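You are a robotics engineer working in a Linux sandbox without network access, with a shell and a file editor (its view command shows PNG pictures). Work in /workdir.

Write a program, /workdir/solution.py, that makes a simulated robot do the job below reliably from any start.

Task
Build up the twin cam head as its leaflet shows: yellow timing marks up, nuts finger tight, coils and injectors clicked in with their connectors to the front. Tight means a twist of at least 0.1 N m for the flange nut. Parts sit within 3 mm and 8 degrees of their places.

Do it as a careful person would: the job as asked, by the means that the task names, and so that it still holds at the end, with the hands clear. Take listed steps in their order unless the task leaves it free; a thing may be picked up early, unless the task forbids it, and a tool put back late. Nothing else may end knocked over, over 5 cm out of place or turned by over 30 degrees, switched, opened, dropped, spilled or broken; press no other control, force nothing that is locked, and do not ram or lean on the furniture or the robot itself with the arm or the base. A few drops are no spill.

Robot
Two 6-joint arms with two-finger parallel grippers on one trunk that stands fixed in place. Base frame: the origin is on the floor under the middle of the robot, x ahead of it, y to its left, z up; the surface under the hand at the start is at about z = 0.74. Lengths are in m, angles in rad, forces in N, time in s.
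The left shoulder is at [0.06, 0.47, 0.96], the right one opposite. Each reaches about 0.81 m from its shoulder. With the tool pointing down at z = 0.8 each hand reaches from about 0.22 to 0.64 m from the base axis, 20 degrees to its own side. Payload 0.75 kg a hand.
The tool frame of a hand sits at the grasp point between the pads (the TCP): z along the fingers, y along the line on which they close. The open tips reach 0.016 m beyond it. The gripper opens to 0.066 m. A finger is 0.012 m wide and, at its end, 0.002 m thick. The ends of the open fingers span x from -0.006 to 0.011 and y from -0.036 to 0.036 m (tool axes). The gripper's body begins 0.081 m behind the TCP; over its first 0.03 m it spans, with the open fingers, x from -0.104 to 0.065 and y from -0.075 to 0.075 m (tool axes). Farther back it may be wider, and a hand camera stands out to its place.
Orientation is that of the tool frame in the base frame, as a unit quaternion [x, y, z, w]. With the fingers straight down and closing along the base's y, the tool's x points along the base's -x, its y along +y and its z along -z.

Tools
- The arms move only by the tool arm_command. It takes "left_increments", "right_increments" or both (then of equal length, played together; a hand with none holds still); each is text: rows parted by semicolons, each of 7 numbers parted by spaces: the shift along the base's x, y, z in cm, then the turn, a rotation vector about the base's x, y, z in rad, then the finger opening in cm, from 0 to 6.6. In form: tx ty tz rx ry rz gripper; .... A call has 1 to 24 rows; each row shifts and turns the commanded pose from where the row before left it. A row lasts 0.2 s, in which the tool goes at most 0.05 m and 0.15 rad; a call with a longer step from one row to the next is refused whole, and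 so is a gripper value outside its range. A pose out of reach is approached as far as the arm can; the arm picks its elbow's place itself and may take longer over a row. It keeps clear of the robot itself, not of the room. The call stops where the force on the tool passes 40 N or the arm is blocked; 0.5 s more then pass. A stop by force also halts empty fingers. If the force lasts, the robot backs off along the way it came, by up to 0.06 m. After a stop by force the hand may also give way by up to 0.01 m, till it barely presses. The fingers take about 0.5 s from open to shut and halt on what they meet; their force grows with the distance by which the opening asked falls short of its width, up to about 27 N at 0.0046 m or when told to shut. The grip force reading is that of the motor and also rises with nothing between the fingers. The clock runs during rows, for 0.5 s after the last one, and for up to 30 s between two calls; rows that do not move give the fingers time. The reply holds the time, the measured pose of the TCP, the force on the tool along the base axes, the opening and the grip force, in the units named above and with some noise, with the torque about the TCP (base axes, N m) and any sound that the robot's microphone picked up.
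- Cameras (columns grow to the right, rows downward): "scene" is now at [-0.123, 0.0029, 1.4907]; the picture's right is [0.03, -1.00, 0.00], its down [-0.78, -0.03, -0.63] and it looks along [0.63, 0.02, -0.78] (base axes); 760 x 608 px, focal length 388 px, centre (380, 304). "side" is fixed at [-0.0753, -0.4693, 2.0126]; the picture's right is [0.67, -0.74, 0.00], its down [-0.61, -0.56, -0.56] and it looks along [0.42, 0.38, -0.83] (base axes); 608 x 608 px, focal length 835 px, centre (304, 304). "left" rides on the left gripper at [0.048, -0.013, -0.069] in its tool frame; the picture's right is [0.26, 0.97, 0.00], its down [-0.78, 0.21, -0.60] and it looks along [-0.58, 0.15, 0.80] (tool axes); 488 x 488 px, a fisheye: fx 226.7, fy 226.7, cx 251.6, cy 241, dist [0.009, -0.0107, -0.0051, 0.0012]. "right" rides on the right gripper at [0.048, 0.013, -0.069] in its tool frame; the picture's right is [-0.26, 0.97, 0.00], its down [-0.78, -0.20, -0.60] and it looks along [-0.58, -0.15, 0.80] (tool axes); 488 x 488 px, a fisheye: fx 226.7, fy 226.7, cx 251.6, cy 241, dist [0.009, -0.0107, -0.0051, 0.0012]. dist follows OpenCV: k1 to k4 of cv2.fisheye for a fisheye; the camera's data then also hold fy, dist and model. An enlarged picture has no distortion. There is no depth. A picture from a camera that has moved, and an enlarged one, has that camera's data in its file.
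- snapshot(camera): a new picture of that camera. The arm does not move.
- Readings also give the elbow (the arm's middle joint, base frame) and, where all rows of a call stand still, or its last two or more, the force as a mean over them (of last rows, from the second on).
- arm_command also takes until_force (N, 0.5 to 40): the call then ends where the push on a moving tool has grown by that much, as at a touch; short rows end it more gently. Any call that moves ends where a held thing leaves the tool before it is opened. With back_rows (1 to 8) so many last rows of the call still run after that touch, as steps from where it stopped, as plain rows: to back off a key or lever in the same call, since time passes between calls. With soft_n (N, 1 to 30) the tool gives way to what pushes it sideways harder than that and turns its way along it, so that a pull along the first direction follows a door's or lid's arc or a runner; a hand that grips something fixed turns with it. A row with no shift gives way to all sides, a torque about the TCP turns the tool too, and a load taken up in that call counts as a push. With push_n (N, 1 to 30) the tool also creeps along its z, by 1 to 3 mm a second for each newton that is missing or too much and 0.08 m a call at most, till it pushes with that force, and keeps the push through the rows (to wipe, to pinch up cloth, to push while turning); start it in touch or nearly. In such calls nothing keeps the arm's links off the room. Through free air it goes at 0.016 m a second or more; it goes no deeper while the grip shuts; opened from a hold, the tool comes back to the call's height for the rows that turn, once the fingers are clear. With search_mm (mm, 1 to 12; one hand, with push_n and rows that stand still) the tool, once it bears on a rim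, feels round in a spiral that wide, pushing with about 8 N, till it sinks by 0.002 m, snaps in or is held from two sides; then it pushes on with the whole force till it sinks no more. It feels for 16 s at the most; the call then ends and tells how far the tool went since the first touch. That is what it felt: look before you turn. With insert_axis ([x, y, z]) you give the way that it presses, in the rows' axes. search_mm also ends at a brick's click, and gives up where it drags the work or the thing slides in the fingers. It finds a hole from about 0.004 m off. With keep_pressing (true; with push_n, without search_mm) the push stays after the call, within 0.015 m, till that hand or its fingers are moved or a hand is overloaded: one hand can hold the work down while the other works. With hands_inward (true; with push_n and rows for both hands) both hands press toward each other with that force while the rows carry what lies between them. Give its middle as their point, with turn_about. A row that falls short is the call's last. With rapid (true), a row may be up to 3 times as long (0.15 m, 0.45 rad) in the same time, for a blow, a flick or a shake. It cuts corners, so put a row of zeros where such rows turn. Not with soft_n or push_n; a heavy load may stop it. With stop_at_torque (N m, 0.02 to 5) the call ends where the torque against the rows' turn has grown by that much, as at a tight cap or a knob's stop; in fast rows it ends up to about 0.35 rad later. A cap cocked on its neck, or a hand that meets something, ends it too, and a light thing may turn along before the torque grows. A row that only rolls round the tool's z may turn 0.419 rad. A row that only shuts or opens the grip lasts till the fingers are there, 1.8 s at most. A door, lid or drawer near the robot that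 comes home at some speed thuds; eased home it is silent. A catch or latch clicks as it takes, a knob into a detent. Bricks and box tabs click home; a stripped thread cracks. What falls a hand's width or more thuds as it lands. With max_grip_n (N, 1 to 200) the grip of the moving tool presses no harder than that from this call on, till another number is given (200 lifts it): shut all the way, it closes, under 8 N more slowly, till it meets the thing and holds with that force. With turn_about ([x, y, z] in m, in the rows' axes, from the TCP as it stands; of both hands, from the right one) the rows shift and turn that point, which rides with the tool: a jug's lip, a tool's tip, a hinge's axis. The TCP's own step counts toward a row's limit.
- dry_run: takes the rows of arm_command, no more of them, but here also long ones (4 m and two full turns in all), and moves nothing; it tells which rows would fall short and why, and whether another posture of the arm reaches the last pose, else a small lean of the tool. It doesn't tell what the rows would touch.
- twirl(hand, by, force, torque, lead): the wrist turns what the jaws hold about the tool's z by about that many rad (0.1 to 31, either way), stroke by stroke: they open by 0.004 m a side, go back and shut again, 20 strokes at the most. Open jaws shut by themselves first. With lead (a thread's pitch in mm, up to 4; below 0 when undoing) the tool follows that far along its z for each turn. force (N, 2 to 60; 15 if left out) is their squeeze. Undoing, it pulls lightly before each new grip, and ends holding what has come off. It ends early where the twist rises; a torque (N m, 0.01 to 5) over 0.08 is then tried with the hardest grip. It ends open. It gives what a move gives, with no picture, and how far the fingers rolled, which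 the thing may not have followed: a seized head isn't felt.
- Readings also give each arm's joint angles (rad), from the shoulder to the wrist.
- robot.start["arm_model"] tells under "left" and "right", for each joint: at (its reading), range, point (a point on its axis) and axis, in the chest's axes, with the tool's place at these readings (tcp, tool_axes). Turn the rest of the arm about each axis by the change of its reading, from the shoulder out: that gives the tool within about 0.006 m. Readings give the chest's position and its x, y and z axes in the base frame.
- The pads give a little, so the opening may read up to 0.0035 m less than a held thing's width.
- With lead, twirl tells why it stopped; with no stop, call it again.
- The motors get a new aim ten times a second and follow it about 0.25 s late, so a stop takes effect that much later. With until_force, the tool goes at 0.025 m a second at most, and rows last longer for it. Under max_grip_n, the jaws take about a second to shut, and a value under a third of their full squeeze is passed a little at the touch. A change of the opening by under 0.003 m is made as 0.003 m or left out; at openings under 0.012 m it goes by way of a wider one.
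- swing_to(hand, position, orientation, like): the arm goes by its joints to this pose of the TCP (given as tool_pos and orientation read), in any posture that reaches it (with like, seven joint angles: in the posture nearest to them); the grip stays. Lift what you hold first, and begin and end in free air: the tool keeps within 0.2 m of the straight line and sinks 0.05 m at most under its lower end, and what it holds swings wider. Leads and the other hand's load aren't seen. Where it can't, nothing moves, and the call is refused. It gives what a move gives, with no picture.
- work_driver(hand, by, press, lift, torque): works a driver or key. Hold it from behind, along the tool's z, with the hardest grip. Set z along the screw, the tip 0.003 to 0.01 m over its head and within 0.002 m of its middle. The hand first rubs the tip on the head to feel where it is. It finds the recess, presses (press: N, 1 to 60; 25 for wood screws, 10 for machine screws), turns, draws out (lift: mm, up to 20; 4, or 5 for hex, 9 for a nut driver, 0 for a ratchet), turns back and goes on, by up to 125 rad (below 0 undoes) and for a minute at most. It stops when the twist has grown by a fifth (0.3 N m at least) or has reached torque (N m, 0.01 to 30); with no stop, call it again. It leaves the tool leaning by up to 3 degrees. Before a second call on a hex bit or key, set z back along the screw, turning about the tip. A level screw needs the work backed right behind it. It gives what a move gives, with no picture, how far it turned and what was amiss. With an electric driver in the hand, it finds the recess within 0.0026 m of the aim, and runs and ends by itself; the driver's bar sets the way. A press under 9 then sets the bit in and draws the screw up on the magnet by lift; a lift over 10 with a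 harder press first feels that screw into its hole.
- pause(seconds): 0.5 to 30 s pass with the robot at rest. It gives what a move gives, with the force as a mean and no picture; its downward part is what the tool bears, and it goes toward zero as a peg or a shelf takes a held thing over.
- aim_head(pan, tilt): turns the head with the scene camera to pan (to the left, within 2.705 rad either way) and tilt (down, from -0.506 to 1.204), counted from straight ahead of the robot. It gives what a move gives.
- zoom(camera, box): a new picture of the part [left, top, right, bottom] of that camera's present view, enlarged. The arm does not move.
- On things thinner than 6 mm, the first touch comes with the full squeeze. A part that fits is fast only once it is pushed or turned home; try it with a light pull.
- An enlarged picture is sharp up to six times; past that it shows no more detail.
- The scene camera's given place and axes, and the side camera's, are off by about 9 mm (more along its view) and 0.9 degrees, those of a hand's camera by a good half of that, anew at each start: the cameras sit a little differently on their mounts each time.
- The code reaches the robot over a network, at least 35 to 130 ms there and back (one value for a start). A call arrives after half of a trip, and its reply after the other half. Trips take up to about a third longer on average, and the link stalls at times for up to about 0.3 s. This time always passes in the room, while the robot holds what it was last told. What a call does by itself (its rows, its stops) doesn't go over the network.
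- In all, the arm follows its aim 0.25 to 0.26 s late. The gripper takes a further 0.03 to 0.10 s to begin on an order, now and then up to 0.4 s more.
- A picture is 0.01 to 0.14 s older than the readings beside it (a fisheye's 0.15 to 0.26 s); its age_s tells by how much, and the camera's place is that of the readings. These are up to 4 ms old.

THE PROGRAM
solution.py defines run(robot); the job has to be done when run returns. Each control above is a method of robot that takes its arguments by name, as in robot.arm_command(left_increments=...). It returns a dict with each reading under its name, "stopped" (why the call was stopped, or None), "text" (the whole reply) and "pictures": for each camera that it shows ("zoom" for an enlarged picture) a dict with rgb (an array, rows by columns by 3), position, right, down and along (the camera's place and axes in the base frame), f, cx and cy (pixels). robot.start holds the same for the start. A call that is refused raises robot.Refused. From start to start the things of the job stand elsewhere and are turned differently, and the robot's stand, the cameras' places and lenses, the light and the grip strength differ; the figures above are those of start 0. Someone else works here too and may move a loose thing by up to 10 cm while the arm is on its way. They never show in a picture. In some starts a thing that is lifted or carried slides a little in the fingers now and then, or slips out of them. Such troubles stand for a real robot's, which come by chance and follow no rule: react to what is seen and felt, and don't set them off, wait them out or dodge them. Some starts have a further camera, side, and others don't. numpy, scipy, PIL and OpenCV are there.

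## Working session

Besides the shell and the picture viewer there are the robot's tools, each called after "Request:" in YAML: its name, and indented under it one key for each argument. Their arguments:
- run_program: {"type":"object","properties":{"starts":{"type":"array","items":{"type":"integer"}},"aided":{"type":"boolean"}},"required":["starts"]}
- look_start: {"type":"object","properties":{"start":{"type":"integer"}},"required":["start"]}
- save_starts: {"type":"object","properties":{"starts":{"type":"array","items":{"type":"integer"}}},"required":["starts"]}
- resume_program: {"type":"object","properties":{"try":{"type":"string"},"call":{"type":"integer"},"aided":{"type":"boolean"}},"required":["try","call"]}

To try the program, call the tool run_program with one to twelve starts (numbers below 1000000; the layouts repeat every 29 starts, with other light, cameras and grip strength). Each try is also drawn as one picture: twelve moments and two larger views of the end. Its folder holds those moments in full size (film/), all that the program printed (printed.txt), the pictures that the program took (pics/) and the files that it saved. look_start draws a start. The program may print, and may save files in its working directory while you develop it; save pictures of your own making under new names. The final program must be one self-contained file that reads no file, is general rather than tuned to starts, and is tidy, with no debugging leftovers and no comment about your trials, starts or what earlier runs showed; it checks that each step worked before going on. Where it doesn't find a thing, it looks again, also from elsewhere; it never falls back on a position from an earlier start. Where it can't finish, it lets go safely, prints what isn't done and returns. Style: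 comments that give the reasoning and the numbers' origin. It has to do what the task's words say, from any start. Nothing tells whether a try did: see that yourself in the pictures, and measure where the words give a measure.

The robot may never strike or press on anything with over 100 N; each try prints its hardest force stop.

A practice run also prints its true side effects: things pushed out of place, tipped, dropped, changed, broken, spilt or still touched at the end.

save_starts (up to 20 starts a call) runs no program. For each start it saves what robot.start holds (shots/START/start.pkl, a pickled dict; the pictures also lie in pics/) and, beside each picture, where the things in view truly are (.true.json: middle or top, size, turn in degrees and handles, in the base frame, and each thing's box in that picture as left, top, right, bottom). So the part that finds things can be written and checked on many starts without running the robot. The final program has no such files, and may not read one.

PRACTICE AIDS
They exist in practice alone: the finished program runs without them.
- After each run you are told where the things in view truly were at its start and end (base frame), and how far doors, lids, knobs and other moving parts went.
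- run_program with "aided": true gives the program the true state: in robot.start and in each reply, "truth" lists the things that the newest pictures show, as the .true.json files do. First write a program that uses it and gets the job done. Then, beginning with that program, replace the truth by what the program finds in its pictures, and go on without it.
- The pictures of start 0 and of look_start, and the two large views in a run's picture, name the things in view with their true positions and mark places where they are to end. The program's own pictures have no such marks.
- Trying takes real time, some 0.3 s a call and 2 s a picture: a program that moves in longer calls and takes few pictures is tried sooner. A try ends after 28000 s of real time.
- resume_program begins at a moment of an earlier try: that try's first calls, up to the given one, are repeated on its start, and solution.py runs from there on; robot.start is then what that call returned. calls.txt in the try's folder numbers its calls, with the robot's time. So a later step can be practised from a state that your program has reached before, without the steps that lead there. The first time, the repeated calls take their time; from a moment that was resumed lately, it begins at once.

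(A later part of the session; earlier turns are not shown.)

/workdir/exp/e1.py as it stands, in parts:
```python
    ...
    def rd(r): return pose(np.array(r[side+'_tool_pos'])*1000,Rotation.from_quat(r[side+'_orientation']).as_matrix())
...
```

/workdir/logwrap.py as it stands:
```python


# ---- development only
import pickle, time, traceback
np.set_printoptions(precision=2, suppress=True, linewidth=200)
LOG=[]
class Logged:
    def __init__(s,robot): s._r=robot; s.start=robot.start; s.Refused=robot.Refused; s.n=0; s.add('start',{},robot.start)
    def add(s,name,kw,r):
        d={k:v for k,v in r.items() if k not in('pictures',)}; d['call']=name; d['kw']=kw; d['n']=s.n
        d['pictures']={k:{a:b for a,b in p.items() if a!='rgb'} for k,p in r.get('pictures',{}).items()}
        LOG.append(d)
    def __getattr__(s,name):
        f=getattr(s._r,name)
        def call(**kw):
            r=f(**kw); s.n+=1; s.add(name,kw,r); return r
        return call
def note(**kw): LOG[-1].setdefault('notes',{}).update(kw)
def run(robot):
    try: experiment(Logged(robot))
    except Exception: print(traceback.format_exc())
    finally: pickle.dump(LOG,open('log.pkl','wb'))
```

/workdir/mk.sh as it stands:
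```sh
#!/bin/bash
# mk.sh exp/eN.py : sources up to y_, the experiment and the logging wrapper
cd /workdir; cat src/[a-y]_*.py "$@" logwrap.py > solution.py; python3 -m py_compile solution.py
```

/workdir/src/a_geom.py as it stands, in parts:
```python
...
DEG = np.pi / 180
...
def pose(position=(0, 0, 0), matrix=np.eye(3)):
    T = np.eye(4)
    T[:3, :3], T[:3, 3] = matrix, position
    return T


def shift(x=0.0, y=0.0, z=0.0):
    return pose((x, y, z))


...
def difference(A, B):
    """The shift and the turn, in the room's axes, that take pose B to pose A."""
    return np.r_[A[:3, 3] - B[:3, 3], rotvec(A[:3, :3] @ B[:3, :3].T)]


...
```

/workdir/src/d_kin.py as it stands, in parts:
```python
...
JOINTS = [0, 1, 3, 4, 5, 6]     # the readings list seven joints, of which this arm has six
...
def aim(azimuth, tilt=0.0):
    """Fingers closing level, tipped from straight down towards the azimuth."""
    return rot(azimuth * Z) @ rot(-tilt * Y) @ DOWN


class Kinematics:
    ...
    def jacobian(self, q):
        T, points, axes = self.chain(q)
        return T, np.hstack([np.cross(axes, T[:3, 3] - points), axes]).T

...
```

```bash
cd /workdir && python3 -c "import matplotlib; print(matplotlib.__version__)"; cat > an1.py <<'EOF'
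from dev import *
for st in (0,1):
    L=pickle.load(open('runs/006_start%d/log.pkl'%st,'rb')); K=Kinematics(L[0]['arm_model']['left'],shift(0,0,960))
    R=[r for r in L if 'notes' in r]
    q=np.array([r['left_joint angles'] for r in R])[:,JOINTS]; qc=np.array([r['notes']['qc'] for r in R])
    e=(qc-q)*1000
    tau=np.array([ (lambda J:J.T@np.r_[np.array(r['left_force'])/1000,r['left_ft_torque']])(K.jacobian(a)[1]) for r,a in zip(R,q)])
    for j in range(6):
        s=slice(1+24*j,25+24*j); print(j,'dq',np.round(np.diff(q[24*j:25+24*j,j])*1000).astype(int).tolist()); print('  e',np.round(e[s,j]).astype(int).tolist()); print('  tau',np.round(tau[s,j],2).tolist())
    if st==0:
      for i in range(145,175): print(R[i]['call'][:3],np.round((qc[i]-qc[i-1])*1000).astype(int),np.round(e[i]).astype(int),tau[i].round(2))
    print(e[-2],e[-1])
EOF
python3 an1.py
```

```text
0 dq [2, 5, 5, 4, 5, 2, 0, 0, 0, -5, -7, -2, -7, 0, -7, -4, -5, 0, 0, 0, 2, 5, 2, 7]
  e [6, 5, 4, 4, 3, 5, 1, -3, -7, -6, -3, -5, -2, -6, -3, -3, -2, -6, -2, 2, 4, 3, 5, 2]
  tau [-0.56, -0.83, -0.27, 0.04, -0.21, -0.24, 0.71, -0.16, -0.01, 0.17, 0.3, 0.51, 0.53, 0.14, 0.1, -0.26, 0.79, -0.09, -0.44, -0.42, -0.51, -0.41, -0.69, -0.6]
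1 dq [0, -2, 0, 0, 2, 2, 0, 0, 0, 0, 0, 0, -4, -2, 0, -10, -2, -1, 0, 0, 0, 0, 0, 0]
  e [-19, -14, -11, -8, -7, -6, -9, -12, -15, -18, -21, -24, -23, -24, -27, -20, -21, -23, -20, -17, -14, -11, -8, -5]
  tau [-0.22, 0.41, -0.07, -0.46, -0.0, -1.03, -0.16, -0.45, -0.25, 0.31, 0.27, 0.69, 0.59, 1.0, 0.9, 0.21, 0.63, 0.54, 0.38, 0.17, -0.0, -0.38, -0.51, -0.26]
2 dq [0, 0, 0, 3, 4, 3, 0, 0, 0, 0, 0, -2, -3, -7, 0, -5, -4, -5, 0, 0, 0, 2, 2, 3]
  e [-8, -5, -2, -2, -3, -3, -6, -9, -12, -15, -18, -19, -19, -15, -18, -16, -15, -13, -10, -7, -4, -3, -2, -2]
  tau [-0.1, -0.32, -1.04, -1.75, -1.43, -1.41, 0.08, 0.68, 1.63, 1.74, 1.48, 2.02, 2.2, 2.45, 1.64, 2.42, 1.71, 2.5, 0.89, 0.31, -0.43, -1.49, -1.47, -1.37]
3 dq [2, 14, 2, 15, 0, 16, 0, -16, 0, -12, -8, -7, -7, 0, -20, 0, -19, 0, 2, 3, 18, 2, 10, 0]
  e [12, 6, 12, 5, 13, 5, -3, 5, -3, 1, 1, 0, -1, -9, 3, -5, 6, -2, 4, 9, -1, 5, 3, 11]
  tau [-0.18, 0.0, -0.15, 0.0, -0.35, 0.01, 0.2, 0.03, 0.08, 0.07, -0.06, -0.04, 0.05, 0.23, -0.05, 0.21, -0.04, 0.04, -0.18, -0.2, 0.06, -0.09, -0.23, -0.09]
4 dq [7, 1, 0, 4, 3, 9, 0, 2, -7, -5, -7, -7, 0, -7, -7, -6, 0, -7, -1, 7, 0, 8, 0, 9]
  e [-5, -1, 4, 5, 7, 3, -2, -9, -7, -7, -5, -3, -8, -6, -4, -3, -8, -6, 0, -2, 3, 0, 5, 1]
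  tau [-0.38, -0.24, -0.5, -0.46, -0.47, -0.34, -0.2, 0.27, 0.18, 0.15, -0.47, -0.59, -0.48, -0.29, -0.13, 0.02, 0.14, 0.06, -0.27, -0.35, -0.72, 0.16, -0.64, -0.19]
5 dq [9, 12, 0, 7, 12, 12, -12, -2, 0, -14, -15, -4, -2, -17, 0, -14, -12, -4, 0, 9, 9, 3, 7, 9]
  e [-1, -5, 3, 4, 0, -4, 0, -6, -14, -8, -1, -5, -11, -2, -10, -4, 0, -4, 4, 3, 2, 7, 8, 7]
  tau [-0.05, -0.0, -0.03, -0.04, -0.02, -0.07, 0.03, 0.12, 0.1, 0.08, -0.0, 0.11, 0.14, 0.04, 0.1, 0.06, 0.04, 0.1, 0.0, -0.05, -0.05, -0.1, -0.07, -0.05]
arm [  352   816 -1205  -106   794   422] [  2  -6 -26   7   8   2] [ 0.11  1.98  3.88 -0.01  3.11 -0.07]
pau [0 0 0 0 0 0] [  2 -15  -7   4  -8   2] [-0.6   1.64  3.72 -0.24  3.15 -0.03]
arm [  4  10   8 -14 -19 -12] [  5 -14   0  -3 -11  -1] [-0.04  0.1   1.01  0.1   1.12  0.08]
arm [  0 -19  -2 -25 -11 -11] [  4 -33  -1   1  -7  -7] [-0.23 -0.47 -1.92 -0.05 -1.8   0.07]
arm [ -3   3   8  -3  20 -13] [  1 -29  -3   0   2  -7] [-0.06 -1.19 -3.05  0.02 -2.74  0.13]
arm [-173 -469  786 -185 -573  373] [ -5 -29  -4  -3  -5   5] [ 0.36  0.33 -2.48 -0.1  -1.76 -0.02]
pau [0 0 0 0 0 0] [ -5 -29  -6  -3  -2   5] [ 0.85  0.02 -2.74  0.01 -1.86 -0.03]
arm [-5  2 -8 -4 -2 11] [ -4 -27 -14   0  -4   7] [ 0.16  1.58  0.66  0.12 -0.07 -0.04]
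arm [ 2  3 -5 -3 12 30] [ -2 -24 -19  -2   0   6] [-0.1   1.87  1.62  0.13  0.41 -0.06]
arm [-13  12  11  16   4  -6] [ -6 -12  -8   0  -3  -2] [ 0.56 -0.28 -0.55  0.11 -0.3   0.01]
arm [ 110 -369  533   93 -163 -254] [  7 -22   2  -1  -4  -3] [ 0.05  0.29 -2.16 -0.04 -1.32  0.07]
pau [0 0 0 0 0 0] [  7 -19  -3  -3  -4  -1] [ 0.26  0.05 -2.11 -0.02 -1.25  0.03]
arm [-12   0   5 -26   6   9] [ -4 -17  -4  -3   3   9] [ 0.2  -0.24 -2.18 -0.1  -1.28 -0.04]
arm [  7  -9  -5  -9 -18  35] [  5 -20 -10  -9  -4  14] [-0.    1.02 -0.28 -0.03 -0.45 -0.04]
arm [-5  3 -2 32 20 13] [  0 -17 -12  -5   0   8] [ 0.11  0.77 -0.12 -0.03 -0.41 -0.07]
arm [  48  -78 -116   70  364   17] [ -3 -15 -25   7   5  -7] [-0.47  1.03  1.13 -0.3   0.16 -0.09]
pau [0 0 0 0 0 0] [ -3 -13 -25   5   1  -7] [-0.38  1.36  1.44 -0.26  0.15 -0.09]
arm [ 18 -11  -5  19   1  40] [  0 -14 -20   0  -2  -2] [-0.07  0.88  0.44 -0.06 -0.06 -0.08]
arm [  2  -5  -3 -22 -19  13] [  1 -17 -21  -7  -6   5] [-0.47  1.36  1.43 -0.19  0.35 -0.04]
arm [ 6 10 -6 34 -4 31] [  0  -6 -24   3  -6   0] [-0.35  0.87  1.82 -0.25  0.87 -0.11]
arm [ -405   559  -275 -1289  -701  1042] [ -3  -4 -28   7   0 -12] [-0.57 -1.25  1.04  0.13  0.7  -0.01]
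pau [0 0 0 0 0 0] [ -3  -4 -28  12   0 -15] [-0.42 -0.87  1.25  0.16  0.61 -0.03]
arm [ -6 -11 -11  10  15  -3] [ -5 -15 -24   7  -1 -11] [-0.04  0.43  1.62  0.21  0.32 -0.05]
arm [-11   7 -10 -14   9 -45] [ -4  -8 -21  -7   1  -2] [ 0.05 -0.31  1.91  0.33  0.49  0.02]
arm [ 4 -5  1 -2  3 14] [  0 -13 -20  -4   1  -1] [-0.01 -0.45  0.9   0.14  0.26 -0.03]
arm [  104  -618   568  1367   535 -1641] [  3 -18  -5   2   9  -3] [-0.16 -0.33 -2.3  -0.05 -1.34  0.05]
pau [0 0 0 0 0 0] [  3 -18  -5  -2   5   2] [-0.1  -0.18 -2.17 -0.03 -1.34  0.03]
arm [  8   7   1 -29  -2 -15] [  6 -11  -5   1   3 -10] [-0.2  -0.24 -0.75  0.05 -0.41  0.13]
arm [-14   2  -5 -21 -16   5] [-5 -9 -9  1 -1 -3] [ 0.47 -0.03 -0.85  0.24 -0.43 -0.02]
arm [ 4 11  0 21 21 23] [-2 -2 -9  3  5  1] [-0.27 -0.29 -0.14 -0.32 -0.02 -0.11]
[  1.98 -41.25 -12.41  -7.18  -0.26  -2.27] [  1.98 -41.25 -12.41  -7.18  -0.26  -2.27]
0 dq [0, 0, 2, 3, 2, 9, 0, 0, -4, -2, -7, -1, -4, -9, 0, -5, -2, -7, 0, 0, 2, 5, 2, 7]
  e [-1, 3, 5, 6, 8, 3, -1, -5, -5, -7, -4, -7, -7, -2, -6, -5, -7, -4, 0, 4, 6, 5, 7, 4]
  tau [-0.04, 0.37, -1.13, -0.6, -0.87, -0.63, 0.1, -0.0, 0.78, -0.36, 0.51, 0.21, 0.53, -0.14, -0.13, 0.3, 0.21, 0.39, -0.12, -0.28, 0.26, -0.72, -0.15, -0.44]
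1 dq [0, 0, 0, 0, 0, 2, 0, 0, 0, 0, 0, 0, -2, -2, -3, -4, -3, 0, 0, 0, 0, 0, 0, 0]
  e [-17, -14, -11, -8, -5, -4, -7, -10, -13, -16, -19, -22, -23, -24, -24, -23, -23, -26, -23, -20, -17, -14, -11, -8]
  tau [0.13, -0.59, -0.32, -0.67, -0.38, -0.67, -0.13, 0.0, -0.02, 0.15, 0.25, 0.58, 0.25, 0.8, 0.88, 0.41, -0.05, 0.92, 0.7, 0.61, 0.65, -0.88, -0.41, -0.48]
2 dq [4, 0, 2, 6, 2, 4, 0, 0, 0, 0, -2, -5, -5, -2, 0, -5, -2, -4, 0, 0, 0, 0, 2, 2]
  e [-7, -4, -3, -6, -5, -6, -9, -12, -15, -18, -19, -17, -15, -16, -19, -17, -18, -17, -14, -11, -8, -5, -4, -3]
  tau [-0.82, -0.73, -1.4, -0.99, -0.33, -1.65, 0.25, 1.41, 1.83, 1.19, 1.55, 2.25, 2.2, 1.64, 1.86, 1.79, 2.16, 1.63, 0.64, -0.46, 0.27, -0.96, -1.34, -0.81]
3 dq [7, 14, 2, 1, 12, 13, -11, -7, -3, -16, 4, -2, -23, 0, -10, -11, -12, -4, -3, 12, 9, 12, 9, 5]
  e [3, -3, 3, 10, 6, 1, 4, 3, -2, 6, -6, -12, 3, -5, -3, 0, 4, 0, 11, 7, 6, 2, 1, 4]
  tau [0.13, 0.06, -0.04, -0.22, 0.01, 0.15, -0.07, -0.03, -0.07, -0.13, 0.12, 0.19, -0.03, 0.08, -0.08, -0.12, -0.0, 0.12, -0.12, -0.02, 0.01, 0.09, 0.1, 0.11]
4 dq [-1, 14, 0, 7, 0, 8, 2, -10, -6, 0, -12, -5, 0, -11, 4, -9, -5, -4, -3, 9, 7, -2, 7, 9]
  e [2, -7, -2, -4, 1, -2, -9, -4, -3, -8, -1, -1, -6, 0, -9, -5, -5, -6, 2, -2, -4, 3, 1, -3]
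  tau [-0.11, 0.51, -0.13, 0.21, -0.02, 0.3, 0.38, 0.13, -0.09, 0.1, 0.01, 0.12, 0.33, 0.01, 0.82, -0.22, 0.05, 0.51, -0.21, -0.32, 0.1, -0.53, -0.19, 0.02]
5 dq [4, 7, 3, 16, 7, 3, 0, -1, -7, -9, -7, -9, -10, -2, -12, 0, -21, 0, 0, 8, 4, 0, 17, 9]
  e [6, 7, 12, 4, 5, 10, 2, -5, -6, -5, -6, -5, -3, -9, -5, -13, 0, -8, 0, 0, 4, 12, 3, 2]
  tau [-0.15, -0.08, -0.12, -0.07, -0.04, -0.1, 0.03, 0.13, 0.07, 0.03, -0.02, 0.05, 0.06, 0.13, 0.1, 0.1, 0.03, 0.13, 0.03, -0.03, -0.11, -0.1, -0.03, -0.05]
[  6.06 -37.26  -5.11  -7.17  -2.38   0.91] [  6.06 -37.26  -5.11  -7.17  -2.38   0.91]Traceback (most recent call last):
  File "<string>", line 1, in <module>
    import matplotlib; print(matplotlib.__version__)
    ^^^^^^^^^^^^^^^^^
ModuleNotFoundError: No module named 'matplotlib'
```

```bash
cd /workdir && cat > an2.py <<'EOF'
from dev import *
for st in (0,1):
    L=pickle.load(open('runs/006_start%d/log.pkl'%st,'rb')); K=Kinematics(L[0]['arm_model']['left'],shift(0,0,960))
    R=[r for r in L if 'notes' in r]
    q=np.array([r['left_joint angles'] for r in R])[:,JOINTS]; qc=np.array([r['notes']['qc'] for r in R])
    for j in range(6):
        ps=np.arange(1.2,6,0.0002)/1000
        a=np.abs(np.exp(2j*np.pi*q[:,j][None]/ps[:,None]).mean(1)); k=np.argsort(-a)[:1]; 
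        d=np.diff(q[:145,j]); d=d[np.abs(d)>1e-6]; b=np.cos(2*np.pi*d[None]/ps[:,None]).mean(1)
        print(j,ps[k]*1000,a[k],ps[b.argmax()]*1000,b.max())
    print(np.round(q[:49]*1000).astype(int).T)
    print(np.round(np.array([r['left_tool_pos'] for r in R[:30]])*1000,1).T)
EOF
python3 an2.py
```

```text
0 [1.74] [0.59] 2.3515999999998733 0.6168030999174531
1 [2.34] [0.61] 1.999999999999912 0.5714285714285714
2 [2.34] [0.6] 2.3077999999998777 0.17291144274170844
3 [1.75] [0.54] 2.319199999999877 0.19357346870139708
4 [2.34] [0.53] 2.29119999999988 0.23569348071271418
5 [1.75] [0.61] 2.3411999999998745 0.3084562833011664
[[ 253  255  260  265  269  274  276  276  276  276  271  264  262  255  255  248  244  239  239  239  239  241  246  248  255  255  255  255  255  255  255  255  255  255  255  255  255  255  255  255  255  255  255
   255  255  255  255  255  255]
 [  17   16   16   16   16   16   16   16   16   16   16   16   16   16   16   16   16   16   16   12   12   12   14   14   14   14   12   12   12   14   16   16   16   16   16   16   16   12   10   10    0   -2   -3
    -3   -3   -3   -3   -3   -3]
 [1946 1948 1948 1948 1948 1948 1948 1948 1948 1948 1948 1948 1948 1948 1948 1948 1948 1948 1950 1951 1951 1951 1951 1951 1951 1951 1951 1951 1951 1951 1951 1951 1951 1951 1951 1951 1951 1951 1951 1951 1951 1951 1951
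  1951 1951 1951 1951 1955 1955]
 [  77   77   72   72   72   70   70   73   72   66   68   68   68   70   70   72   72   73   72   68   68   70   68   68   66   66   66   66   66   80   80   80   80   82   82   75   73   72   72   72   75   75   72
    72   72   73   73   73   68]
 [ 689  689  689  689  689  689  691  695  693  686  686  688  688  688  689  689  691  691  684  684  684  686  686  688  688  688  689  689  686  689  689  691  695  695  695  689  689  689  693  693  684  686  688
   689  689  686  684  681  689]
 [-145 -143 -134 -134 -134 -133 -133 -138 -138 -136 -136 -136 -136 -138 -138 -138 -140 -140 -138 -134 -134 -136 -136 -133 -133 -133 -131 -131 -131 -145 -145 -145 -147 -148 -148 -141 -138 -138 -138 -138 -138 -138 -138
  -138 -138 -138 -138 -138 -136]]
[[479.5 479.1 478.4 477.9 477.2 476.8 476.1 475.5 475.9 476.8 477.5 478.4 478.5 478.9 479.  479.4 479.7 480.2 481.  480.7 480.7 480.3 480.  479.5 478.8 478.8 478.5 478.4 479.1 477.8]
 [351.6 350.8 348.7 347.2 345.2 343.9 343.  342.8 342.9 343.1 345.2 348.2 349.3 351.3 351.9 354.3 355.9 357.8 358.1 358.4 358.5 357.5 355.9 354.7 352.2 352.2 352.2 352.2 351.9 350.5]
 [968.1 968.6 968.5 968.4 968.2 968.2 968.2 967.9 968.1 968.3 968.6 968.4 968.3 968.1 968.2 968.1 968.2 968.  968.4 968.7 968.7 968.6 968.5 968.5 968.5 968.5 968.4 968.3 968.7 967.7]]
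0 [2.34] [0.54] 1.7867999999999353 0.5150875517475637
1 [1.74] [0.67] 1.999999999999912 0.4
2 [2.34] [0.62] 1.999999999999912 0.3684210526315789
3 [2.34] [0.56] 2.337599999999875 0.20715615968251055
4 [2.34] [0.5] 2.3097999999998775 0.24957569262243282
5 [2.34] [0.52] 2.335199999999875 0.1456460341965961
[[ 262  262  262  264  267  269  278  278  278  274  272  265  264  260  251  251  246  244  237  237  237  239  244  246  253  253  253  253  253  253  253  253  253  253  253  253  253  253  255  255  257  257  257
   257  257  257  257  257  257]
 [  17   17   16   16   16   16   16   16   16   14   14   14   14   14   14   14   14   14   14   14   14   14   12   12   12   12   12   12   12   12   14   14   14   14   14   14   14   12   10    7    3    0    0
     0    0    0    0    0    0]
 [1943 1946 1946 1946 1946 1948 1948 1948 1948 1948 1948 1948 1948 1948 1948 1948 1951 1951 1951 1951 1951 1951 1951 1951 1951 1951 1951 1951 1951 1951 1951 1951 1951 1951 1951 1951 1951 1951 1951 1951 1951 1951 1951
  1951 1951 1951 1951 1951 1951]
 [  68   70   77   75   72   77   70   68   73   77   70   73   77   72   73   68   75   68   73   73   65   70   68   79   66   73   73   77   77   70   70   68   77   72   70   70   70   68   66   66   61   73   79
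    79   73   73   73   77   77]
 [ 696  691  691  691  691  688  689  689  689  689  689  689  689  689  688  688  682  684  682  682  684  682  682  689  684  684  684  684  684  691  691  693  693  689  689  691  691  686  689  691  691  689  688
   688  689  689  682  691  688]
 [-129 -133 -143 -141 -136 -136 -136 -136 -140 -140 -138 -138 -140 -138 -141 -138 -140 -138 -138 -138 -133 -134 -134 -140 -134 -134 -134 -140 -140 -138 -138 -138 -138 -136 -134 -134 -134 -134 -133 -133 -126 -138 -141
  -141 -141 -141 -141 -141 -141]]
[[478.6 478.3 478.1 477.9 477.3 477.4 476.6 476.5 476.3 476.4 476.7 477.6 477.8 478.5 479.3 479.6 480.2 480.2 481.  481.  481.3 481.  480.3 478.5 479.  478.9 478.9 478.8 478.8 477.6]
 [348.7 348.6 347.1 346.8 345.9 344.9 342.6 342.6 342.1 342.9 344.3 346.6 347.6 349.8 352.6 353.2 355.  356.4 358.7 358.7 359.7 358.8 356.3 354.7 352.7 351.6 351.6 351.1 351.1 352.4]
 [969.  968.3 968.5 968.6 968.7 968.7 968.7 968.6 968.6 968.9 968.6 968.8 968.8 968.8 968.6 968.6 968.  967.9 968.  968.1 968.  968.2 968.5 967.8 968.2 968.4 968.4 968.4 968.4 967.5]]
```

```bash
cd /workdir && cat > exp/e2.py <<'EOF'
def experiment(robot):
    side='left'
    T=pose((560,200,960),aim(-30*DEG,40*DEG))
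    r=robot.swing_to(hand=side,position=list(T[:3,3]/1000),orientation=list(Rotation.from_matrix(T[:3,:3]).as_quat()))
    def cmd(tag,rows,**kw):
        r=robot.arm_command(left_increments=';'.join(' '.join('%.5f'%x for x in list(w)+[6.6]) for w in rows),**kw); note(tag=tag)
    z=[0]*6
    for i in range(10): cmd('zero',[z])
    for i in range(10): robot.pause(seconds=0.5); note(tag='pause')
    for i in range(10): cmd('zero5',[z]*5)
    for i in range(24): cmd('y.5',[[0,.05,0,0,0,0],z,z])
    for i in range(24): cmd('y-.5',[[0,-.05,0,0,0,0],z,z])
    for i in range(24): cmd('z-1',[[0,0,-.1,0,0,0],z,z])
    for i in range(24): cmd('z1',[[0,0,.1,0,0,0],z,z])
    for i in range(8):
        cmd('up',[[0,0,1,0,0,0]]*3+[z,z]); cmd('down',[[0,0,-1,0,0,0]]*3+[z,z])
    for i in range(6):
        cmd('ups',[[0,0,.3,0,0,0]]*10+[z,z]); cmd('downs',[[0,0,-.3,0,0,0]]*10+[z,z])
EOF
./mk.sh exp/e2.py; cat > an3.py <<'EOF'
from dev import *
L=pickle.load(open(sys.argv[1]+'/log.pkl','rb'))
R=[r for r in L if 'notes' in r]; rd=lambda r,side='left': pose(np.array(r[side+'_tool_pos'])*1000,Rotation.from_quat(r[side+'_orientation']).as_matrix())
T0=rd(R[0]); q0=np.array(R[0]['left_joint angles'])[JOINTS]
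for tag in dict.fromkeys(r['notes']['tag'] for r in R):
    S=[r for r in R if r['notes']['tag']==tag]; print(tag)
    D=np.array([difference(rd(r),T0) for r in S]); Q=np.array([np.array(r['left_joint angles'])[JOINTS]-q0 for r in S])
    for k in range(3): print('  ','xyz'[k],' '.join('%.1f'%v for v in D[:,k]))
    for k in range(6): print('   q%d'%k,' '.join('%.0f'%v for v in Q[:,k]/0.001745))
EOF
```

```text
(no output)
```

Request:
run_program:
  starts: [0]

```text
start 0: the program ran to its end; ended at 218 s after 155 calls; force stops 0; side effects: none; picture: runs/007_start0/film.png
truly, at the start (base frame, m): bucket tappet middle [0.525, 0.325, 0.755], turned -90.0 degrees; bucket tappet middle [0.525, 0.377, 0.755], turned -90.0 degrees; bucket tappet middle [0.525, 0.429, 0.755], turned -90.0 degrees; bucket tappet middle [0.525, 0.481, 0.755], turned -90.0 degrees; bucket tappet middle [0.581, 0.325, 0.755], turned -90.0 degrees; bucket tappet middle [0.581, 0.377, 0.755], turned -90.0 degrees; bucket tappet middle [0.581, 0.429, 0.755], turned -90.0 degrees; bucket tappet middle [0.581, 0.481, 0.755], turned -90.0 degrees; blue banded camshaft middle [0.619, -0.18, 0.773], turned -90.0 degrees; red banded camshaft middle [0.683, -0.18, 0.773], turned -90.0 degrees; bearing bridge middle [0.46, -0.064, 0.749], turned -8.0 degrees; bearing bridge middle [0.545, -0.1, 0.749], turned 2.0 degrees; flange nut middle [0.435, -0.249, 0.746], turned -79.0 degrees; flange nut middle [0.452, -0.297, 0.746], turned -50.0 degrees; flange nut middle [0.5, -0.233, 0.746], turned -56.0 degrees; flange nut middle [0.385, -0.308, 0.746], turned -127.0 degrees
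truly, at the end (base frame, m): bucket tappet middle [0.525, 0.325, 0.755], turned -90.0 degrees; bucket tappet middle [0.525, 0.377, 0.755], turned -90.0 degrees; bucket tappet middle [0.525, 0.429, 0.755], turned -90.0 degrees; bucket tappet middle [0.525, 0.481, 0.755], turned -90.0 degrees; bucket tappet middle [0.581, 0.325, 0.755], turned -90.0 degrees; bucket tappet middle [0.581, 0.377, 0.755], turned -90.0 degrees; bucket tappet middle [0.581, 0.429, 0.755], turned -90.0 degrees; bucket tappet middle [0.581, 0.481, 0.755], turned -90.0 degrees; blue banded camshaft middle [0.619, -0.18, 0.773], turned -90.0 degrees; red banded camshaft middle [0.683, -0.18, 0.773], turned -90.0 degrees; bearing bridge middle [0.46, -0.064, 0.749], turned -8.0 degrees; bearing bridge middle [0.545, -0.1, 0.749], turned 2.0 degrees; flange nut middle [0.435, -0.249, 0.746], turned -79.0 degrees; flange nut middle [0.452, -0.297, 0.746], turned -50.0 degrees; flange nut middle [0.5, -0.233, 0.746], turned -56.0 degrees; flange nut middle [0.385, -0.308, 0.746], turned -127.0 degrees
```

```bash
cd /workdir && python3 an3.py runs/007_start0
```

```text
zero
   x 0.0 0.0 0.0 0.0 0.0 0.0 0.0 0.0 0.0 0.0
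   y 0.0 0.0 0.0 0.0 0.0 0.0 0.0 0.0 0.0 0.0
   z 0.0 0.0 0.0 0.0 0.0 0.0 0.0 0.0 0.0 0.0
   q0 0 0 0 0 0 0 0 0 0 0
   q1 0 0 0 0 0 0 0 0 0 0
   q2 0 0 0 0 0 0 0 0 0 0
   q3 0 0 0 0 0 0 0 0 0 0
   q4 0 0 0 0 0 0 0 0 0 0
   q5 0 0 0 0 0 0 0 0 0 0
pause
   x 0.0 0.0 0.0 0.0 0.0 0.0 0.0 0.0 0.0 0.1
   y 0.0 0.0 0.0 0.0 0.0 0.0 0.0 0.0 0.0 0.0
   z 0.0 0.0 0.0 0.0 0.0 0.0 0.0 0.0 0.0 0.0
   q0 0 0 0 0 0 0 0 0 0 0
   q1 0 0 0 0 0 0 0 0 0 0
   q2 0 0 0 0 0 0 0 0 0 0
   q3 0 0 0 0 0 0 0 0 0 0
   q4 0 0 0 0 0 0 0 0 0 0
   q5 0 0 0 0 0 0 0 0 0 0
zero5
   x 0.1 0.1 0.1 0.1 0.1 0.1 0.1 0.1 0.1 0.1
   y 0.0 0.0 0.0 0.0 0.0 0.0 0.0 0.0 0.0 0.0
   z 0.0 0.0 0.0 0.0 0.1 0.1 0.1 0.1 0.1 0.1
   q0 0 0 0 0 0 0 0 0 0 0
   q1 0 0 0 0 0 0 0 0 0 0
   q2 0 0 0 0 0 0 0 0 0 0
   q3 0 0 0 0 0 0 0 0 0 0
   q4 0 0 0 0 0 0 0 0 0 0
   q5 0 0 0 0 0 0 0 0 0 0
y.5
   x 0.3 0.3 0.3 0.2 0.1 0.1 0.2 0.3 0.6 1.1 1.2 1.2 2.4 2.4 2.5 2.6 2.6 2.5 2.2 2.3 2.2 2.2 2.2 2.3
   y -0.1 -0.2 -0.2 -0.4 -0.8 -0.8 -0.7 -0.5 0.0 0.3 1.0 1.0 2.3 2.3 2.2 2.8 2.8 3.8 4.8 4.7 5.6 6.2 6.2 7.3
   z 0.3 0.3 0.3 0.3 0.4 0.4 0.5 0.5 0.6 0.8 0.7 0.7 0.8 0.8 0.9 0.7 0.7 0.0 -1.4 -1.3 -1.7 -2.4 -2.4 -2.8
   q0 0 0 0 0 0 0 0 0 -1 -2 -2 -2 -5 -5 -5 -5 -5 -6 -7 -7 -8 -9 -9 -10
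   q1 0 0 0 0 0 0 0 0 0 0 0 0 0 0 0 0 0 0 0 0 0 0 0 0
   q2 0 0 0 0 0 0 0 0 0 0 0 0 0 0 0 0 0 1 3 3 4 5 5 6
   q3 0 1 1 2 4 4 5 5 6 7 8 9 11 11 11 13 13 14 15 15 16 18 18 19
   q4 -1 -1 -1 -1 -1 -1 -1 -1 -1 -2 -2 -2 -2 -2 -3 -3 -3 -4 -4 -4 -4 -5 -5 -5
   q5 0 0 0 0 -2 -2 -3 -3 -5 -6 -8 -8 -12 -12 -12 -14 -14 -16 -18 -18 -19 -21 -21 -23
y-.5
   x 2.3 2.4 2.4 2.5 2.5 2.6 2.6 2.6 2.5 2.4 1.9 2.0 1.5 1.6 1.5 1.5 1.5 1.1 2.1 2.0 2.2 2.2 1.8 1.9
   y 7.3 7.3 7.3 7.5 7.5 7.7 7.8 7.8 8.2 8.2 7.0 7.0 6.1 6.1 5.6 5.6 5.6 4.2 3.9 3.2 2.6 2.6 1.4 0.8
   z -2.8 -2.8 -2.8 -2.8 -2.8 -2.8 -2.8 -2.8 -2.9 -2.9 -3.3 -3.3 -3.1 -3.1 -2.8 -2.8 -2.8 -2.0 -0.7 -0.3 0.8 0.8 0.6 1.0
   q0 -10 -10 -10 -10 -10 -10 -10 -10 -10 -10 -9 -9 -7 -7 -7 -7 -7 -5 -5 -4 -4 -4 -2 -1
   q1 0 0 0 0 0 0 0 0 0 0 0 0 0 0 0 0 0 0 0 0 0 0 0 0
   q2 6 6 6 6 6 6 6 6 6 6 6 6 6 6 6 6 6 4 2 1 0 0 0 -1
   q3 19 19 19 17 17 16 15 15 14 13 11 11 9 9 8 8 8 6 6 5 4 4 2 1
   q4 -5 -5 -5 -5 -5 -5 -5 -5 -5 -5 -4 -4 -4 -4 -4 -4 -4 -3 -3 -3 -2 -2 -2 -2
   q5 -23 -23 -23 -23 -23 -22 -21 -21 -19 -17 -15 -15 -12 -12 -11 -11 -11 -7 -7 -6 -4 -4 -2 0
z-1
   x 1.9 2.0 2.2 2.4 2.7 2.8 3.6 4.1 4.6 4.2 4.5 4.8 4.8 5.0 5.5 4.7 4.8 4.4 4.4 4.5 5.0 5.0 5.3 4.8
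   y 0.8 0.3 -0.2 -0.4 -0.7 -0.7 -1.0 -1.4 -1.6 -1.4 -1.5 -1.6 -1.6 -1.9 -1.8 -1.6 -1.9 -1.6 -1.6 -1.8 -1.9 -2.1 -2.1 -1.8
   z 0.5 -0.3 0.1 -0.2 -1.2 -1.6 -2.6 -2.1 -1.5 -2.5 -3.9 -4.9 -4.9 -6.3 -7.4 -8.8 -9.7 -10.9 -10.9 -12.1 -12.9 -14.1 -15.8 -17.1
   q0 -1 -1 -1 0 0 0 0 0 0 0 0 0 0 0 0 0 0 0 0 0 0 0 0 0
   q1 1 2 2 2 3 4 6 6 6 6 7 9 9 10 12 12 12 12 12 14 15 17 18 18
   q2 -1 -1 -1 -1 -1 -1 -1 -1 -1 1 1 1 1 1 1 4 4 7 7 7 7 7 8 10
   q3 1 1 0 0 0 0 0 1 1 1 1 1 1 1 1 1 2 2 2 3 3 3 3 3
   q4 -2 -3 -5 -6 -7 -8 -11 -13 -16 -17 -18 -20 -20 -21 -23 -26 -28 -30 -30 -32 -34 -35 -38 -39
   q5 0 0 0 1 1 1 1 1 1 1 1 1 1 1 1 1 1 1 1 1 1 0 0 0
z1
   x 4.8 4.8 4.5 4.3 3.6 3.3 2.6 2.6 1.9 1.4 1.2 1.0 0.7 0.7 0.5 0.4 0.2 -0.2 0.4 0.2 0.2 0.3 -0.1 0.0
   y -1.8 -1.7 -1.6 -1.5 -1.4 -1.3 -0.9 -0.9 -0.5 -0.1 0.1 0.2 0.3 0.4 0.6 0.6 0.7 0.7 0.4 0.4 0.5 0.4 0.6 0.5
   z -17.1 -17.2 -17.5 -17.6 -18.2 -18.4 -18.9 -18.9 -19.8 -20.3 -20.5 -20.7 -20.9 -20.7 -20.7 -20.7 -20.4 -19.6 -18.3 -17.9 -17.6 -16.2 -14.8 -14.0
   q0 0 0 0 0 0 0 0 0 0 0 0 0 0 0 0 0 0 0 0 0 0 0 0 0
   q1 18 18 18 18 18 18 18 18 18 18 18 18 18 18 18 18 18 18 18 17 17 15 14 13
   q2 10 10 10 10 10 10 10 10 10 10 10 10 10 10 9 8 8 8 5 4 4 3 2 2
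   q3 3 3 3 3 3 3 3 3 2 1 1 1 1 1 1 1 1 1 1 1 1 1 1 1
   q4 -39 -39 -38 -37 -35 -33 -31 -31 -27 -25 -24 -23 -22 -20 -19 -17 -16 -14 -12 -10 -9 -7 -5 -4
   q5 0 0 0 0 0 0 0 0 0 0 0 0 0 0 0 0 0 0 0 0 0 0 0 0
up
   x 2.2 1.7 2.2 1.4 1.6 1.0 1.7 1.6
   y -0.6 -0.4 -0.5 -0.4 0.0 0.0 -0.4 -0.4
   z 16.1 15.2 15.6 16.1 16.7 16.8 14.6 15.5
   q0 0 0 0 0 0 0 0 0
   q1 -3 -3 -3 -5 -5 -6 -3 -4
   q2 -34 -31 -33 -31 -32 -31 -31 -31
   q3 -2 -2 -2 -1 -2 -2 -1 -2
   q4 48 46 47 47 48 48 46 47
   q5 4 4 4 4 4 4 4 4
down
   x 5.3 6.0 4.6 4.7 3.8 4.2 5.4 4.8
   y -2.0 -2.4 -1.9 -1.8 -1.4 -1.6 -2.1 -2.1
   z 7.5 7.7 8.5 8.2 7.0 7.5 7.2 8.3
   q0 0 0 0 0 0 0 0 0
   q1 1 1 -1 -1 -1 -1 1 -1
   q2 -13 -14 -12 -11 -8 -9 -12 -12
   q3 0 0 -1 0 0 0 0 1
   q4 0 1 1 0 -1 -1 0 1
   q5 4 4 4 4 3 3 3 2
ups
   x 1.4 1.6 1.8 1.2 1.2 1.7
   y -0.2 -0.1 -0.4 -0.1 -0.2 -0.6
   z 15.6 15.3 16.1 15.5 15.9 15.1
   q0 0 0 0 0 0 0
   q1 -4 -4 -4 -4 -5 -3
   q2 -31 -31 -33 -30 -30 -31
   q3 -2 -3 -3 -2 -2 -2
   q4 47 46 48 46 47 46
   q5 3 5 5 4 4 4
downs
   x 5.2 5.4 4.5 5.1 4.6 5.1
   y -2.3 -2.1 -1.6 -1.9 -1.6 -2.1
   z 7.2 7.5 7.6 7.7 8.2 7.5
   q0 0 0 0 0 0 0
   q1 0 1 -1 0 -1 0
   q2 -12 -12 -10 -11 -10 -12
   q3 0 -1 0 -2 -1 0
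   q4 0 0 1 0 0 0
   q5 3 5 4 4 4 4
```

```bash
cd /workdir && cat > exp/e3.py <<'EOF'
def experiment(robot):
    side='left'
    T=pose((560,200,960),aim(-30*DEG,40*DEG))
    r=robot.swing_to(hand=side,position=list(T[:3,3]/1000),orientation=list(Rotation.from_matrix(T[:3,:3]).as_quat()))
    def cmd(tag,rows,**kw):
        r=robot.arm_command(left_increments=';'.join(' '.join('%.6f'%x for x in list(w)+[6.6]) for w in rows),**kw); note(tag=tag)
    z=[0]*6
    for i in range(16): cmd('tinyrot',[[0,0,0,0,0,1e-5*(-1)**i],z,z])
    for i in range(16): cmd('tinyshift',[[0,1e-3*(-1)**i,0,0,0,0],z,z])
    for i in range(16): cmd('rot.002',[[0,0,0,0,0,2e-3*(-1)**i],z,z])
    for i in range(16): cmd('shift.5',[[0,.05*(-1)**i,0,0,0,0],z,z])
    a=T[:3,2]
    for i in range(24): cmd('roll.002',[[0,0,0,*(a*.002)],z,z])
    for i in range(24): cmd('roll-.004',[[0,0,0,*(a*-.004)],z,z])
    for i in range(16): cmd('roll.03',[[0,0,0,*(a*.03*(-1)**i)],z,z])
    for i in range(16): cmd('roll.03x4',[[0,0,0,*(a*.01*(-1)**i)]]*3+[z]*8)
    for i in range(16): cmd('y15',[[0,.5*(-1)**i,0,0,0,0]]*3+[z,z])
EOF
./mk.sh exp/e3.py
```

```text
(no output)
```

Request:
run_program:
  starts: [1]

```text
start 1: the program ran to its end; ended at 225 s after 161 calls; force stops 0; side effects: none; picture: runs/008_start1/film.png
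truly, at the start (base frame, m): bucket tappet middle [0.525, 0.325, 0.755], turned -90.0 degrees; bucket tappet middle [0.525, 0.377, 0.755], turned -90.0 degrees; bucket tappet middle [0.525, 0.429, 0.755], turned -90.0 degrees; bucket tappet middle [0.525, 0.481, 0.755], turned -90.0 degrees; bucket tappet middle [0.581, 0.325, 0.755], turned -90.0 degrees; bucket tappet middle [0.581, 0.377, 0.755], turned -90.0 degrees; bucket tappet middle [0.581, 0.429, 0.755], turned -90.0 degrees; bucket tappet middle [0.581, 0.481, 0.755], turned -90.0 degrees; blue banded camshaft middle [0.619, -0.18, 0.773], turned -90.0 degrees; red banded camshaft middle [0.683, -0.18, 0.773], turned -90.0 degrees; bearing bridge middle [0.557, -0.137, 0.749], turned 0.0 degrees; bearing bridge middle [0.431, -0.155, 0.749], turned -35.0 degrees; flange nut middle [0.543, -0.244, 0.746], turned -82.0 degrees; flange nut middle [0.621, -0.342, 0.746], turned -93.0 degrees; flange nut middle [0.541, -0.296, 0.746], turned -99.0 degrees; flange nut middle [0.37, -0.285, 0.746], turned -67.0 degrees
truly, at the end (base frame, m): bucket tappet middle [0.525, 0.325, 0.755], turned -90.0 degrees; bucket tappet middle [0.525, 0.377, 0.755], turned -90.0 degrees; bucket tappet middle [0.525, 0.429, 0.755], turned -90.0 degrees; bucket tappet middle [0.525, 0.481, 0.755], turned -90.0 degrees; bucket tappet middle [0.581, 0.325, 0.755], turned -90.0 degrees; bucket tappet middle [0.581, 0.377, 0.755], turned -90.0 degrees; bucket tappet middle [0.581, 0.429, 0.755], turned -90.0 degrees; bucket tappet middle [0.581, 0.481, 0.755], turned -90.0 degrees; blue banded camshaft middle [0.619, -0.18, 0.773], turned -90.0 degrees; red banded camshaft middle [0.683, -0.18, 0.773], turned -90.0 degrees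; bearing bridge middle [0.557, -0.137, 0.749], turned 0.0 degrees; bearing bridge middle [0.431, -0.155, 0.749], turned -35.0 degrees; flange nut middle [0.543, -0.244, 0.746], turned -82.0 degrees; flange nut middle [0.621, -0.342, 0.746], turned -93.0 degrees; flange nut middle [0.541, -0.296, 0.746], turned -99.0 degrees; flange nut middle [0.37, -0.285, 0.746], turned -67.0 degrees
```

```bash
cd /workdir && python3 an3.py runs/008_start1
```

```text
tinyrot
   x 0.0 0.0 0.0 0.0 0.0 0.0 0.0 0.0 0.0 0.0 0.0 0.0 0.0 0.0 0.0 0.0
   y 0.0 0.0 0.0 0.0 0.0 0.0 0.0 0.0 0.0 0.0 0.0 0.0 0.0 0.0 0.0 0.1
   z 0.0 0.0 0.0 0.0 0.0 0.0 0.0 -0.1 -0.1 -0.1 -0.1 -0.1 -0.1 -0.1 -0.1 -0.1
   q0 0 0 0 0 0 0 0 0 0 0 0 0 0 0 0 0
   q1 0 0 0 0 0 0 0 0 0 0 0 0 0 0 0 0
   q2 0 0 0 0 0 0 0 0 0 0 0 0 0 0 0 0
   q3 0 0 0 0 0 0 0 0 0 0 0 0 0 0 0 0
   q4 0 0 0 0 0 0 0 0 0 0 0 0 0 0 0 0
   q5 0 0 0 0 0 0 0 0 0 0 0 0 0 0 0 0
tinyshift
   x 0.0 0.0 0.0 0.0 0.0 0.0 0.0 0.0 0.0 0.0 0.0 0.0 0.0 0.0 0.0 0.0
   y 0.1 0.1 0.1 0.1 0.1 0.1 0.1 0.1 0.1 0.1 0.1 0.1 0.1 0.1 0.1 0.1
   z -0.1 -0.1 -0.1 -0.1 -0.1 -0.1 -0.1 -0.1 -0.1 -0.1 -0.1 -0.1 -0.1 -0.1 -0.1 -0.1
   q0 0 0 0 0 0 0 0 0 0 0 0 0 0 0 0 0
   q1 0 0 0 0 0 0 0 0 0 0 0 0 0 0 0 0
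   q2 0 0 0 0 0 0 0 0 0 0 0 0 0 0 0 0
   q3 0 0 0 0 0 0 0 0 0 0 0 1 1 1 1 1
   q4 0 0 0 0 0 0 0 0 0 0 0 0 0 0 0 0
   q5 0 0 0 0 0 0 0 0 0 0 0 0 0 0 0 0
rot.002
   x 0.0 0.0 0.0 0.0 0.0 0.0 0.0 0.0 0.0 0.0 0.0 0.0 0.0 0.0 0.0 0.0
   y 0.1 0.1 0.1 0.1 0.1 0.1 0.1 0.1 0.1 0.1 0.1 0.1 0.1 0.1 0.1 0.1
   z -0.1 -0.1 -0.2 -0.2 -0.2 -0.2 -0.2 -0.2 -0.2 -0.2 -0.2 -0.2 -0.2 -0.2 -0.2 -0.2
   q0 0 0 0 0 0 0 0 0 0 0 0 0 0 0 0 0
   q1 0 0 0 0 0 0 0 0 0 0 0 0 0 0 0 0
   q2 0 0 0 0 0 0 0 0 0 0 0 0 0 0 0 0
   q3 1 1 1 1 1 1 1 1 1 1 1 1 1 1 1 1
   q4 0 0 0 0 0 0 0 0 0 0 0 0 0 0 0 0
   q5 0 0 0 0 0 0 0 0 0 0 0 0 0 0 0 0
shift.5
   x -0.1 -0.1 -0.1 -0.1 -0.1 -0.1 -0.1 -0.1 -0.1 -0.1 -0.1 -0.1 -0.1 0.0 0.0 0.0
   y 0.0 0.0 0.0 0.0 0.0 0.0 0.0 0.0 0.0 0.0 0.0 0.0 0.0 0.1 0.1 0.1
   z -0.3 -0.3 -0.3 -0.3 -0.3 -0.3 -0.3 -0.3 -0.3 -0.3 -0.3 -0.3 -0.3 -0.4 -0.4 -0.4
   q0 0 0 0 0 0 0 0 0 0 0 0 0 0 0 0 0
   q1 0 0 0 0 0 0 0 0 0 0 0 0 0 0 0 0
   q2 0 0 0 0 0 0 0 0 0 0 0 0 0 0 0 0
   q3 1 1 1 1 1 1 1 1 1 1 1 1 1 1 1 1
   q4 -1 -1 -1 -1 -1 -1 -1 -1 -1 -1 -1 -1 -1 -1 -1 -1
   q5 -1 -1 -1 -1 -1 -1 -1 -1 -1 -1 -1 -1 -1 -1 -1 -1
roll.002
   x 0.0 0.0 0.0 -0.2 -0.2 -0.2 -0.6 -0.6 -0.6 -0.6 -0.6 -0.6 -0.6 -0.6 -0.8 -0.8 -0.8 -0.7 -0.4 -0.4 -0.4 -0.4 -0.6 -0.6
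   y 0.1 0.1 0.1 0.0 0.0 0.0 0.2 0.2 0.2 0.2 0.2 -0.2 -0.2 -0.2 -0.1 -0.1 -0.1 1.3 0.6 0.6 0.6 0.6 -0.4 -0.4
   z -0.4 -0.4 -0.4 -1.3 -1.3 -1.3 -1.7 -1.7 -1.7 -1.7 -1.7 -1.5 -1.6 -1.6 -1.8 -1.8 -1.8 -2.9 -1.8 -1.8 -1.8 -1.8 -1.8 -1.8
   q0 0 0 0 0 0 0 0 0 0 0 0 -1 -1 -1 -1 -1 -1 0 -1 -1 -1 -1 -1 -1
   q1 0 0 0 0 0 0 0 0 0 0 0 0 0 0 0 0 0 0 0 0 0 0 0 0
   q2 0 0 0 2 2 2 2 2 2 2 2 2 2 2 3 3 3 3 3 3 3 3 3 3
   q3 1 1 1 1 1 1 1 1 1 1 1 8 8 8 8 8 8 0 4 4 4 4 9 9
   q4 -1 -1 -1 -4 -4 -4 -2 -2 -2 -2 -2 -3 -3 -3 -5 -5 -5 -2 -5 -5 -5 -5 -5 -5
   q5 -1 -1 -1 -2 -2 -2 -8 -8 -8 -8 -8 -21 -21 -21 -21 -21 -21 -21 -24 -24 -24 -24 -35 -35
roll-.004
   x -0.6 -0.4 -0.4 -0.6 -0.6 -0.4 -0.4 -0.4 -0.3 -0.3 -0.4 -0.4 -0.2 -0.2 -0.4 -0.4 -0.1 -0.1 -0.4 -0.4 -0.2 -0.2 -0.3 -0.5
   y -0.4 0.1 0.1 -0.3 -0.3 0.1 0.1 0.1 0.7 0.8 0.4 0.4 1.0 1.0 0.7 0.7 1.2 1.2 0.9 0.9 1.1 1.1 1.0 0.8
   z -1.8 -2.0 -2.0 -1.9 -1.9 -2.0 -2.0 -2.0 -2.3 -2.3 -2.3 -2.3 -2.3 -2.3 -2.4 -2.4 -2.4 -2.5 -2.5 -2.5 -2.4 -2.4 -2.4 -2.5
   q0 -1 -1 -1 -1 -1 -1 -1 -1 -1 -1 -1 -1 -1 -1 -1 -1 -1 -1 -1 -1 -1 -1 -1 -1
   q1 0 0 0 0 0 0 0 0 0 0 0 0 0 0 0 0 0 0 0 0 0 0 0 0
   q2 3 4 4 4 4 4 4 4 4 4 4 4 4 4 4 4 4 4 4 4 4 4 4 4
   q3 9 6 6 9 9 6 6 6 4 3 6 6 2 2 4 4 1 1 3 3 0 0 0 2
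   q4 -5 -5 -5 -5 -5 -5 -5 -5 -5 -5 -5 -5 -5 -5 -5 -5 -5 -5 -5 -5 -5 -5 -5 -5
   q5 -35 -29 -29 -29 -29 -21 -21 -21 -13 -12 -12 -12 -1 -1 -1 -1 9 9 9 9 20 20 21 21
roll.03
   x 0.4 -0.3 -0.7 0.2 -0.7 -0.2 -1.2 -1.5 -1.4 -1.4 -0.9 -0.9 -0.8 -0.5 -0.9 0.0
   y 1.7 0.8 0.5 1.1 1.4 0.9 1.7 1.5 1.6 1.3 1.0 1.2 1.4 0.8 1.2 0.8
   z -2.5 -2.3 -2.6 -2.5 -3.3 -2.8 -3.8 -3.7 -3.6 -3.5 -2.9 -3.0 -3.1 -2.6 -3.1 -2.7
   q0 -1 -1 -1 -1 -1 -1 -1 -1 -1 -1 -1 -1 -1 -1 -1 -1
   q1 0 0 0 0 0 0 0 0 0 0 0 0 0 0 0 0
   q2 4 4 5 5 5 5 5 5 5 5 5 5 5 5 5 5
   q3 -5 3 5 0 0 1 -1 3 2 3 3 2 1 3 1 3
   q4 -6 -6 -6 -9 -6 -8 -4 -4 -4 -5 -6 -6 -6 -8 -6 -9
   q5 15 18 10 27 15 21 16 23 11 20 13 24 13 21 13 19
roll.03x4
   x -1.3 -1.5 -1.0 -1.0 -1.5 -1.4 -1.0 -1.1 -0.7 -0.7 -0.8 -1.0 -1.5 -1.0 -0.3 -0.3
   y 1.1 2.1 0.4 1.7 1.6 1.4 1.1 0.8 0.7 1.9 1.4 1.8 1.6 1.2 1.0 1.4
   z -3.7 -4.6 -3.5 -4.1 -4.4 -4.3 -4.1 -4.0 -3.7 -3.8 -3.7 -4.0 -4.2 -3.7 -3.1 -3.3
   q0 -1 -1 -1 -1 -1 -1 -1 -1 -1 -1 -1 -1 -1 -1 -1 -1
   q1 0 0 0 0 0 0 0 0 0 0 0 0 0 0 0 0
   q2 5 5 5 5 5 5 5 5 5 5 5 5 5 5 5 5
   q3 2 0 5 -1 1 2 3 5 4 -2 1 -1 2 3 2 1
   q4 -5 -1 -6 -4 -3 -3 -4 -5 -6 -5 -5 -4 -3 -5 -8 -7
   q5 15 24 7 26 12 20 14 19 12 29 17 26 13 20 13 24
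y15
   x -0.6 -0.9 -0.2 -1.3 -0.5 -1.6 -0.4 -1.3 -0.2 -1.4 0.2 -1.4 -0.3 -1.4 -0.8 -0.8
   y 14.5 6.6 14.4 5.7 14.6 5.9 14.4 5.8 15.2 5.5 14.7 6.4 14.7 5.8 14.7 6.1
   z -13.7 -7.6 -12.8 -7.8 -13.3 -8.2 -13.0 -7.7 -13.6 -7.8 -12.5 -8.1 -13.3 -8.2 -13.6 -7.2
   q0 -15 -5 -15 -4 -15 -4 -15 -4 -17 -4 -17 -5 -15 -4 -15 -5
   q1 0 0 0 0 0 0 0 0 0 0 0 0 0 0 0 0
   q2 22 11 20 12 21 12 21 12 22 12 20 12 22 13 22 11
   q3 22 1 22 0 22 0 22 0 23 0 23 1 22 1 22 1
   q4 -11 -7 -10 -7 -11 -7 -11 -7 -11 -7 -10 -6 -11 -8 -11 -7
   q5 -4 24 -4 24 -4 24 -4 24 -6 25 -5 23 -4 24 -4 23
```

```bash
cd /workdir && cat > exp/e4.py <<'EOF'
def experiment(robot):
    side='left'
    T=pose((560,200,960),aim(-30*DEG,40*DEG))
    r=robot.swing_to(hand=side,position=list(T[:3,3]/1000),orientation=list(Rotation.from_matrix(T[:3,:3]).as_quat()))
    def cmd(tag,rows,**kw):
        r=robot.arm_command(left_increments=';'.join(' '.join('%.6f'%x for x in list(w)+[6.6]) for w in rows),**kw); note(tag=tag)
    z=[0]*6; a=T[:3,2]
    for i in range(12):
        cmd('A+',[[0,0,0,*(a*.05)]]+[[0,.5,0,0,0,0]]*3+[z,z]); cmd('A-',[[0,0,0,*(-a*.05)]]+[[0,-.5,0,0,0,0]]*3+[z,z])
    for i in range(20):
        cmd('B+',[[0,0,0,*(a*(.05+.002*i))]]+[[0,.5,0,0,0,0]]*3+[z,z]); cmd('B-',[[0,0,0,*(-a*(.05+.002*i))]]+[[0,-.5,0,0,0,0]]*3+[z,z])
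    for i in range(12):
        cmd('C+',[[0,.5,0,*(a*.02)]]*3+[z,z]); cmd('C-',[[0,-.5,0,*(-a*.02)]]*3+[z,z])
    for i in range(12):
        cmd('D+',[[0,.5,0,*(a*.001)]]*3+[z,z]); cmd('D-',[[0,-.5,0,*(-a*.001)]]*3+[z,z])
EOF
./mk.sh exp/e4.py
```

```text
(no output)
```

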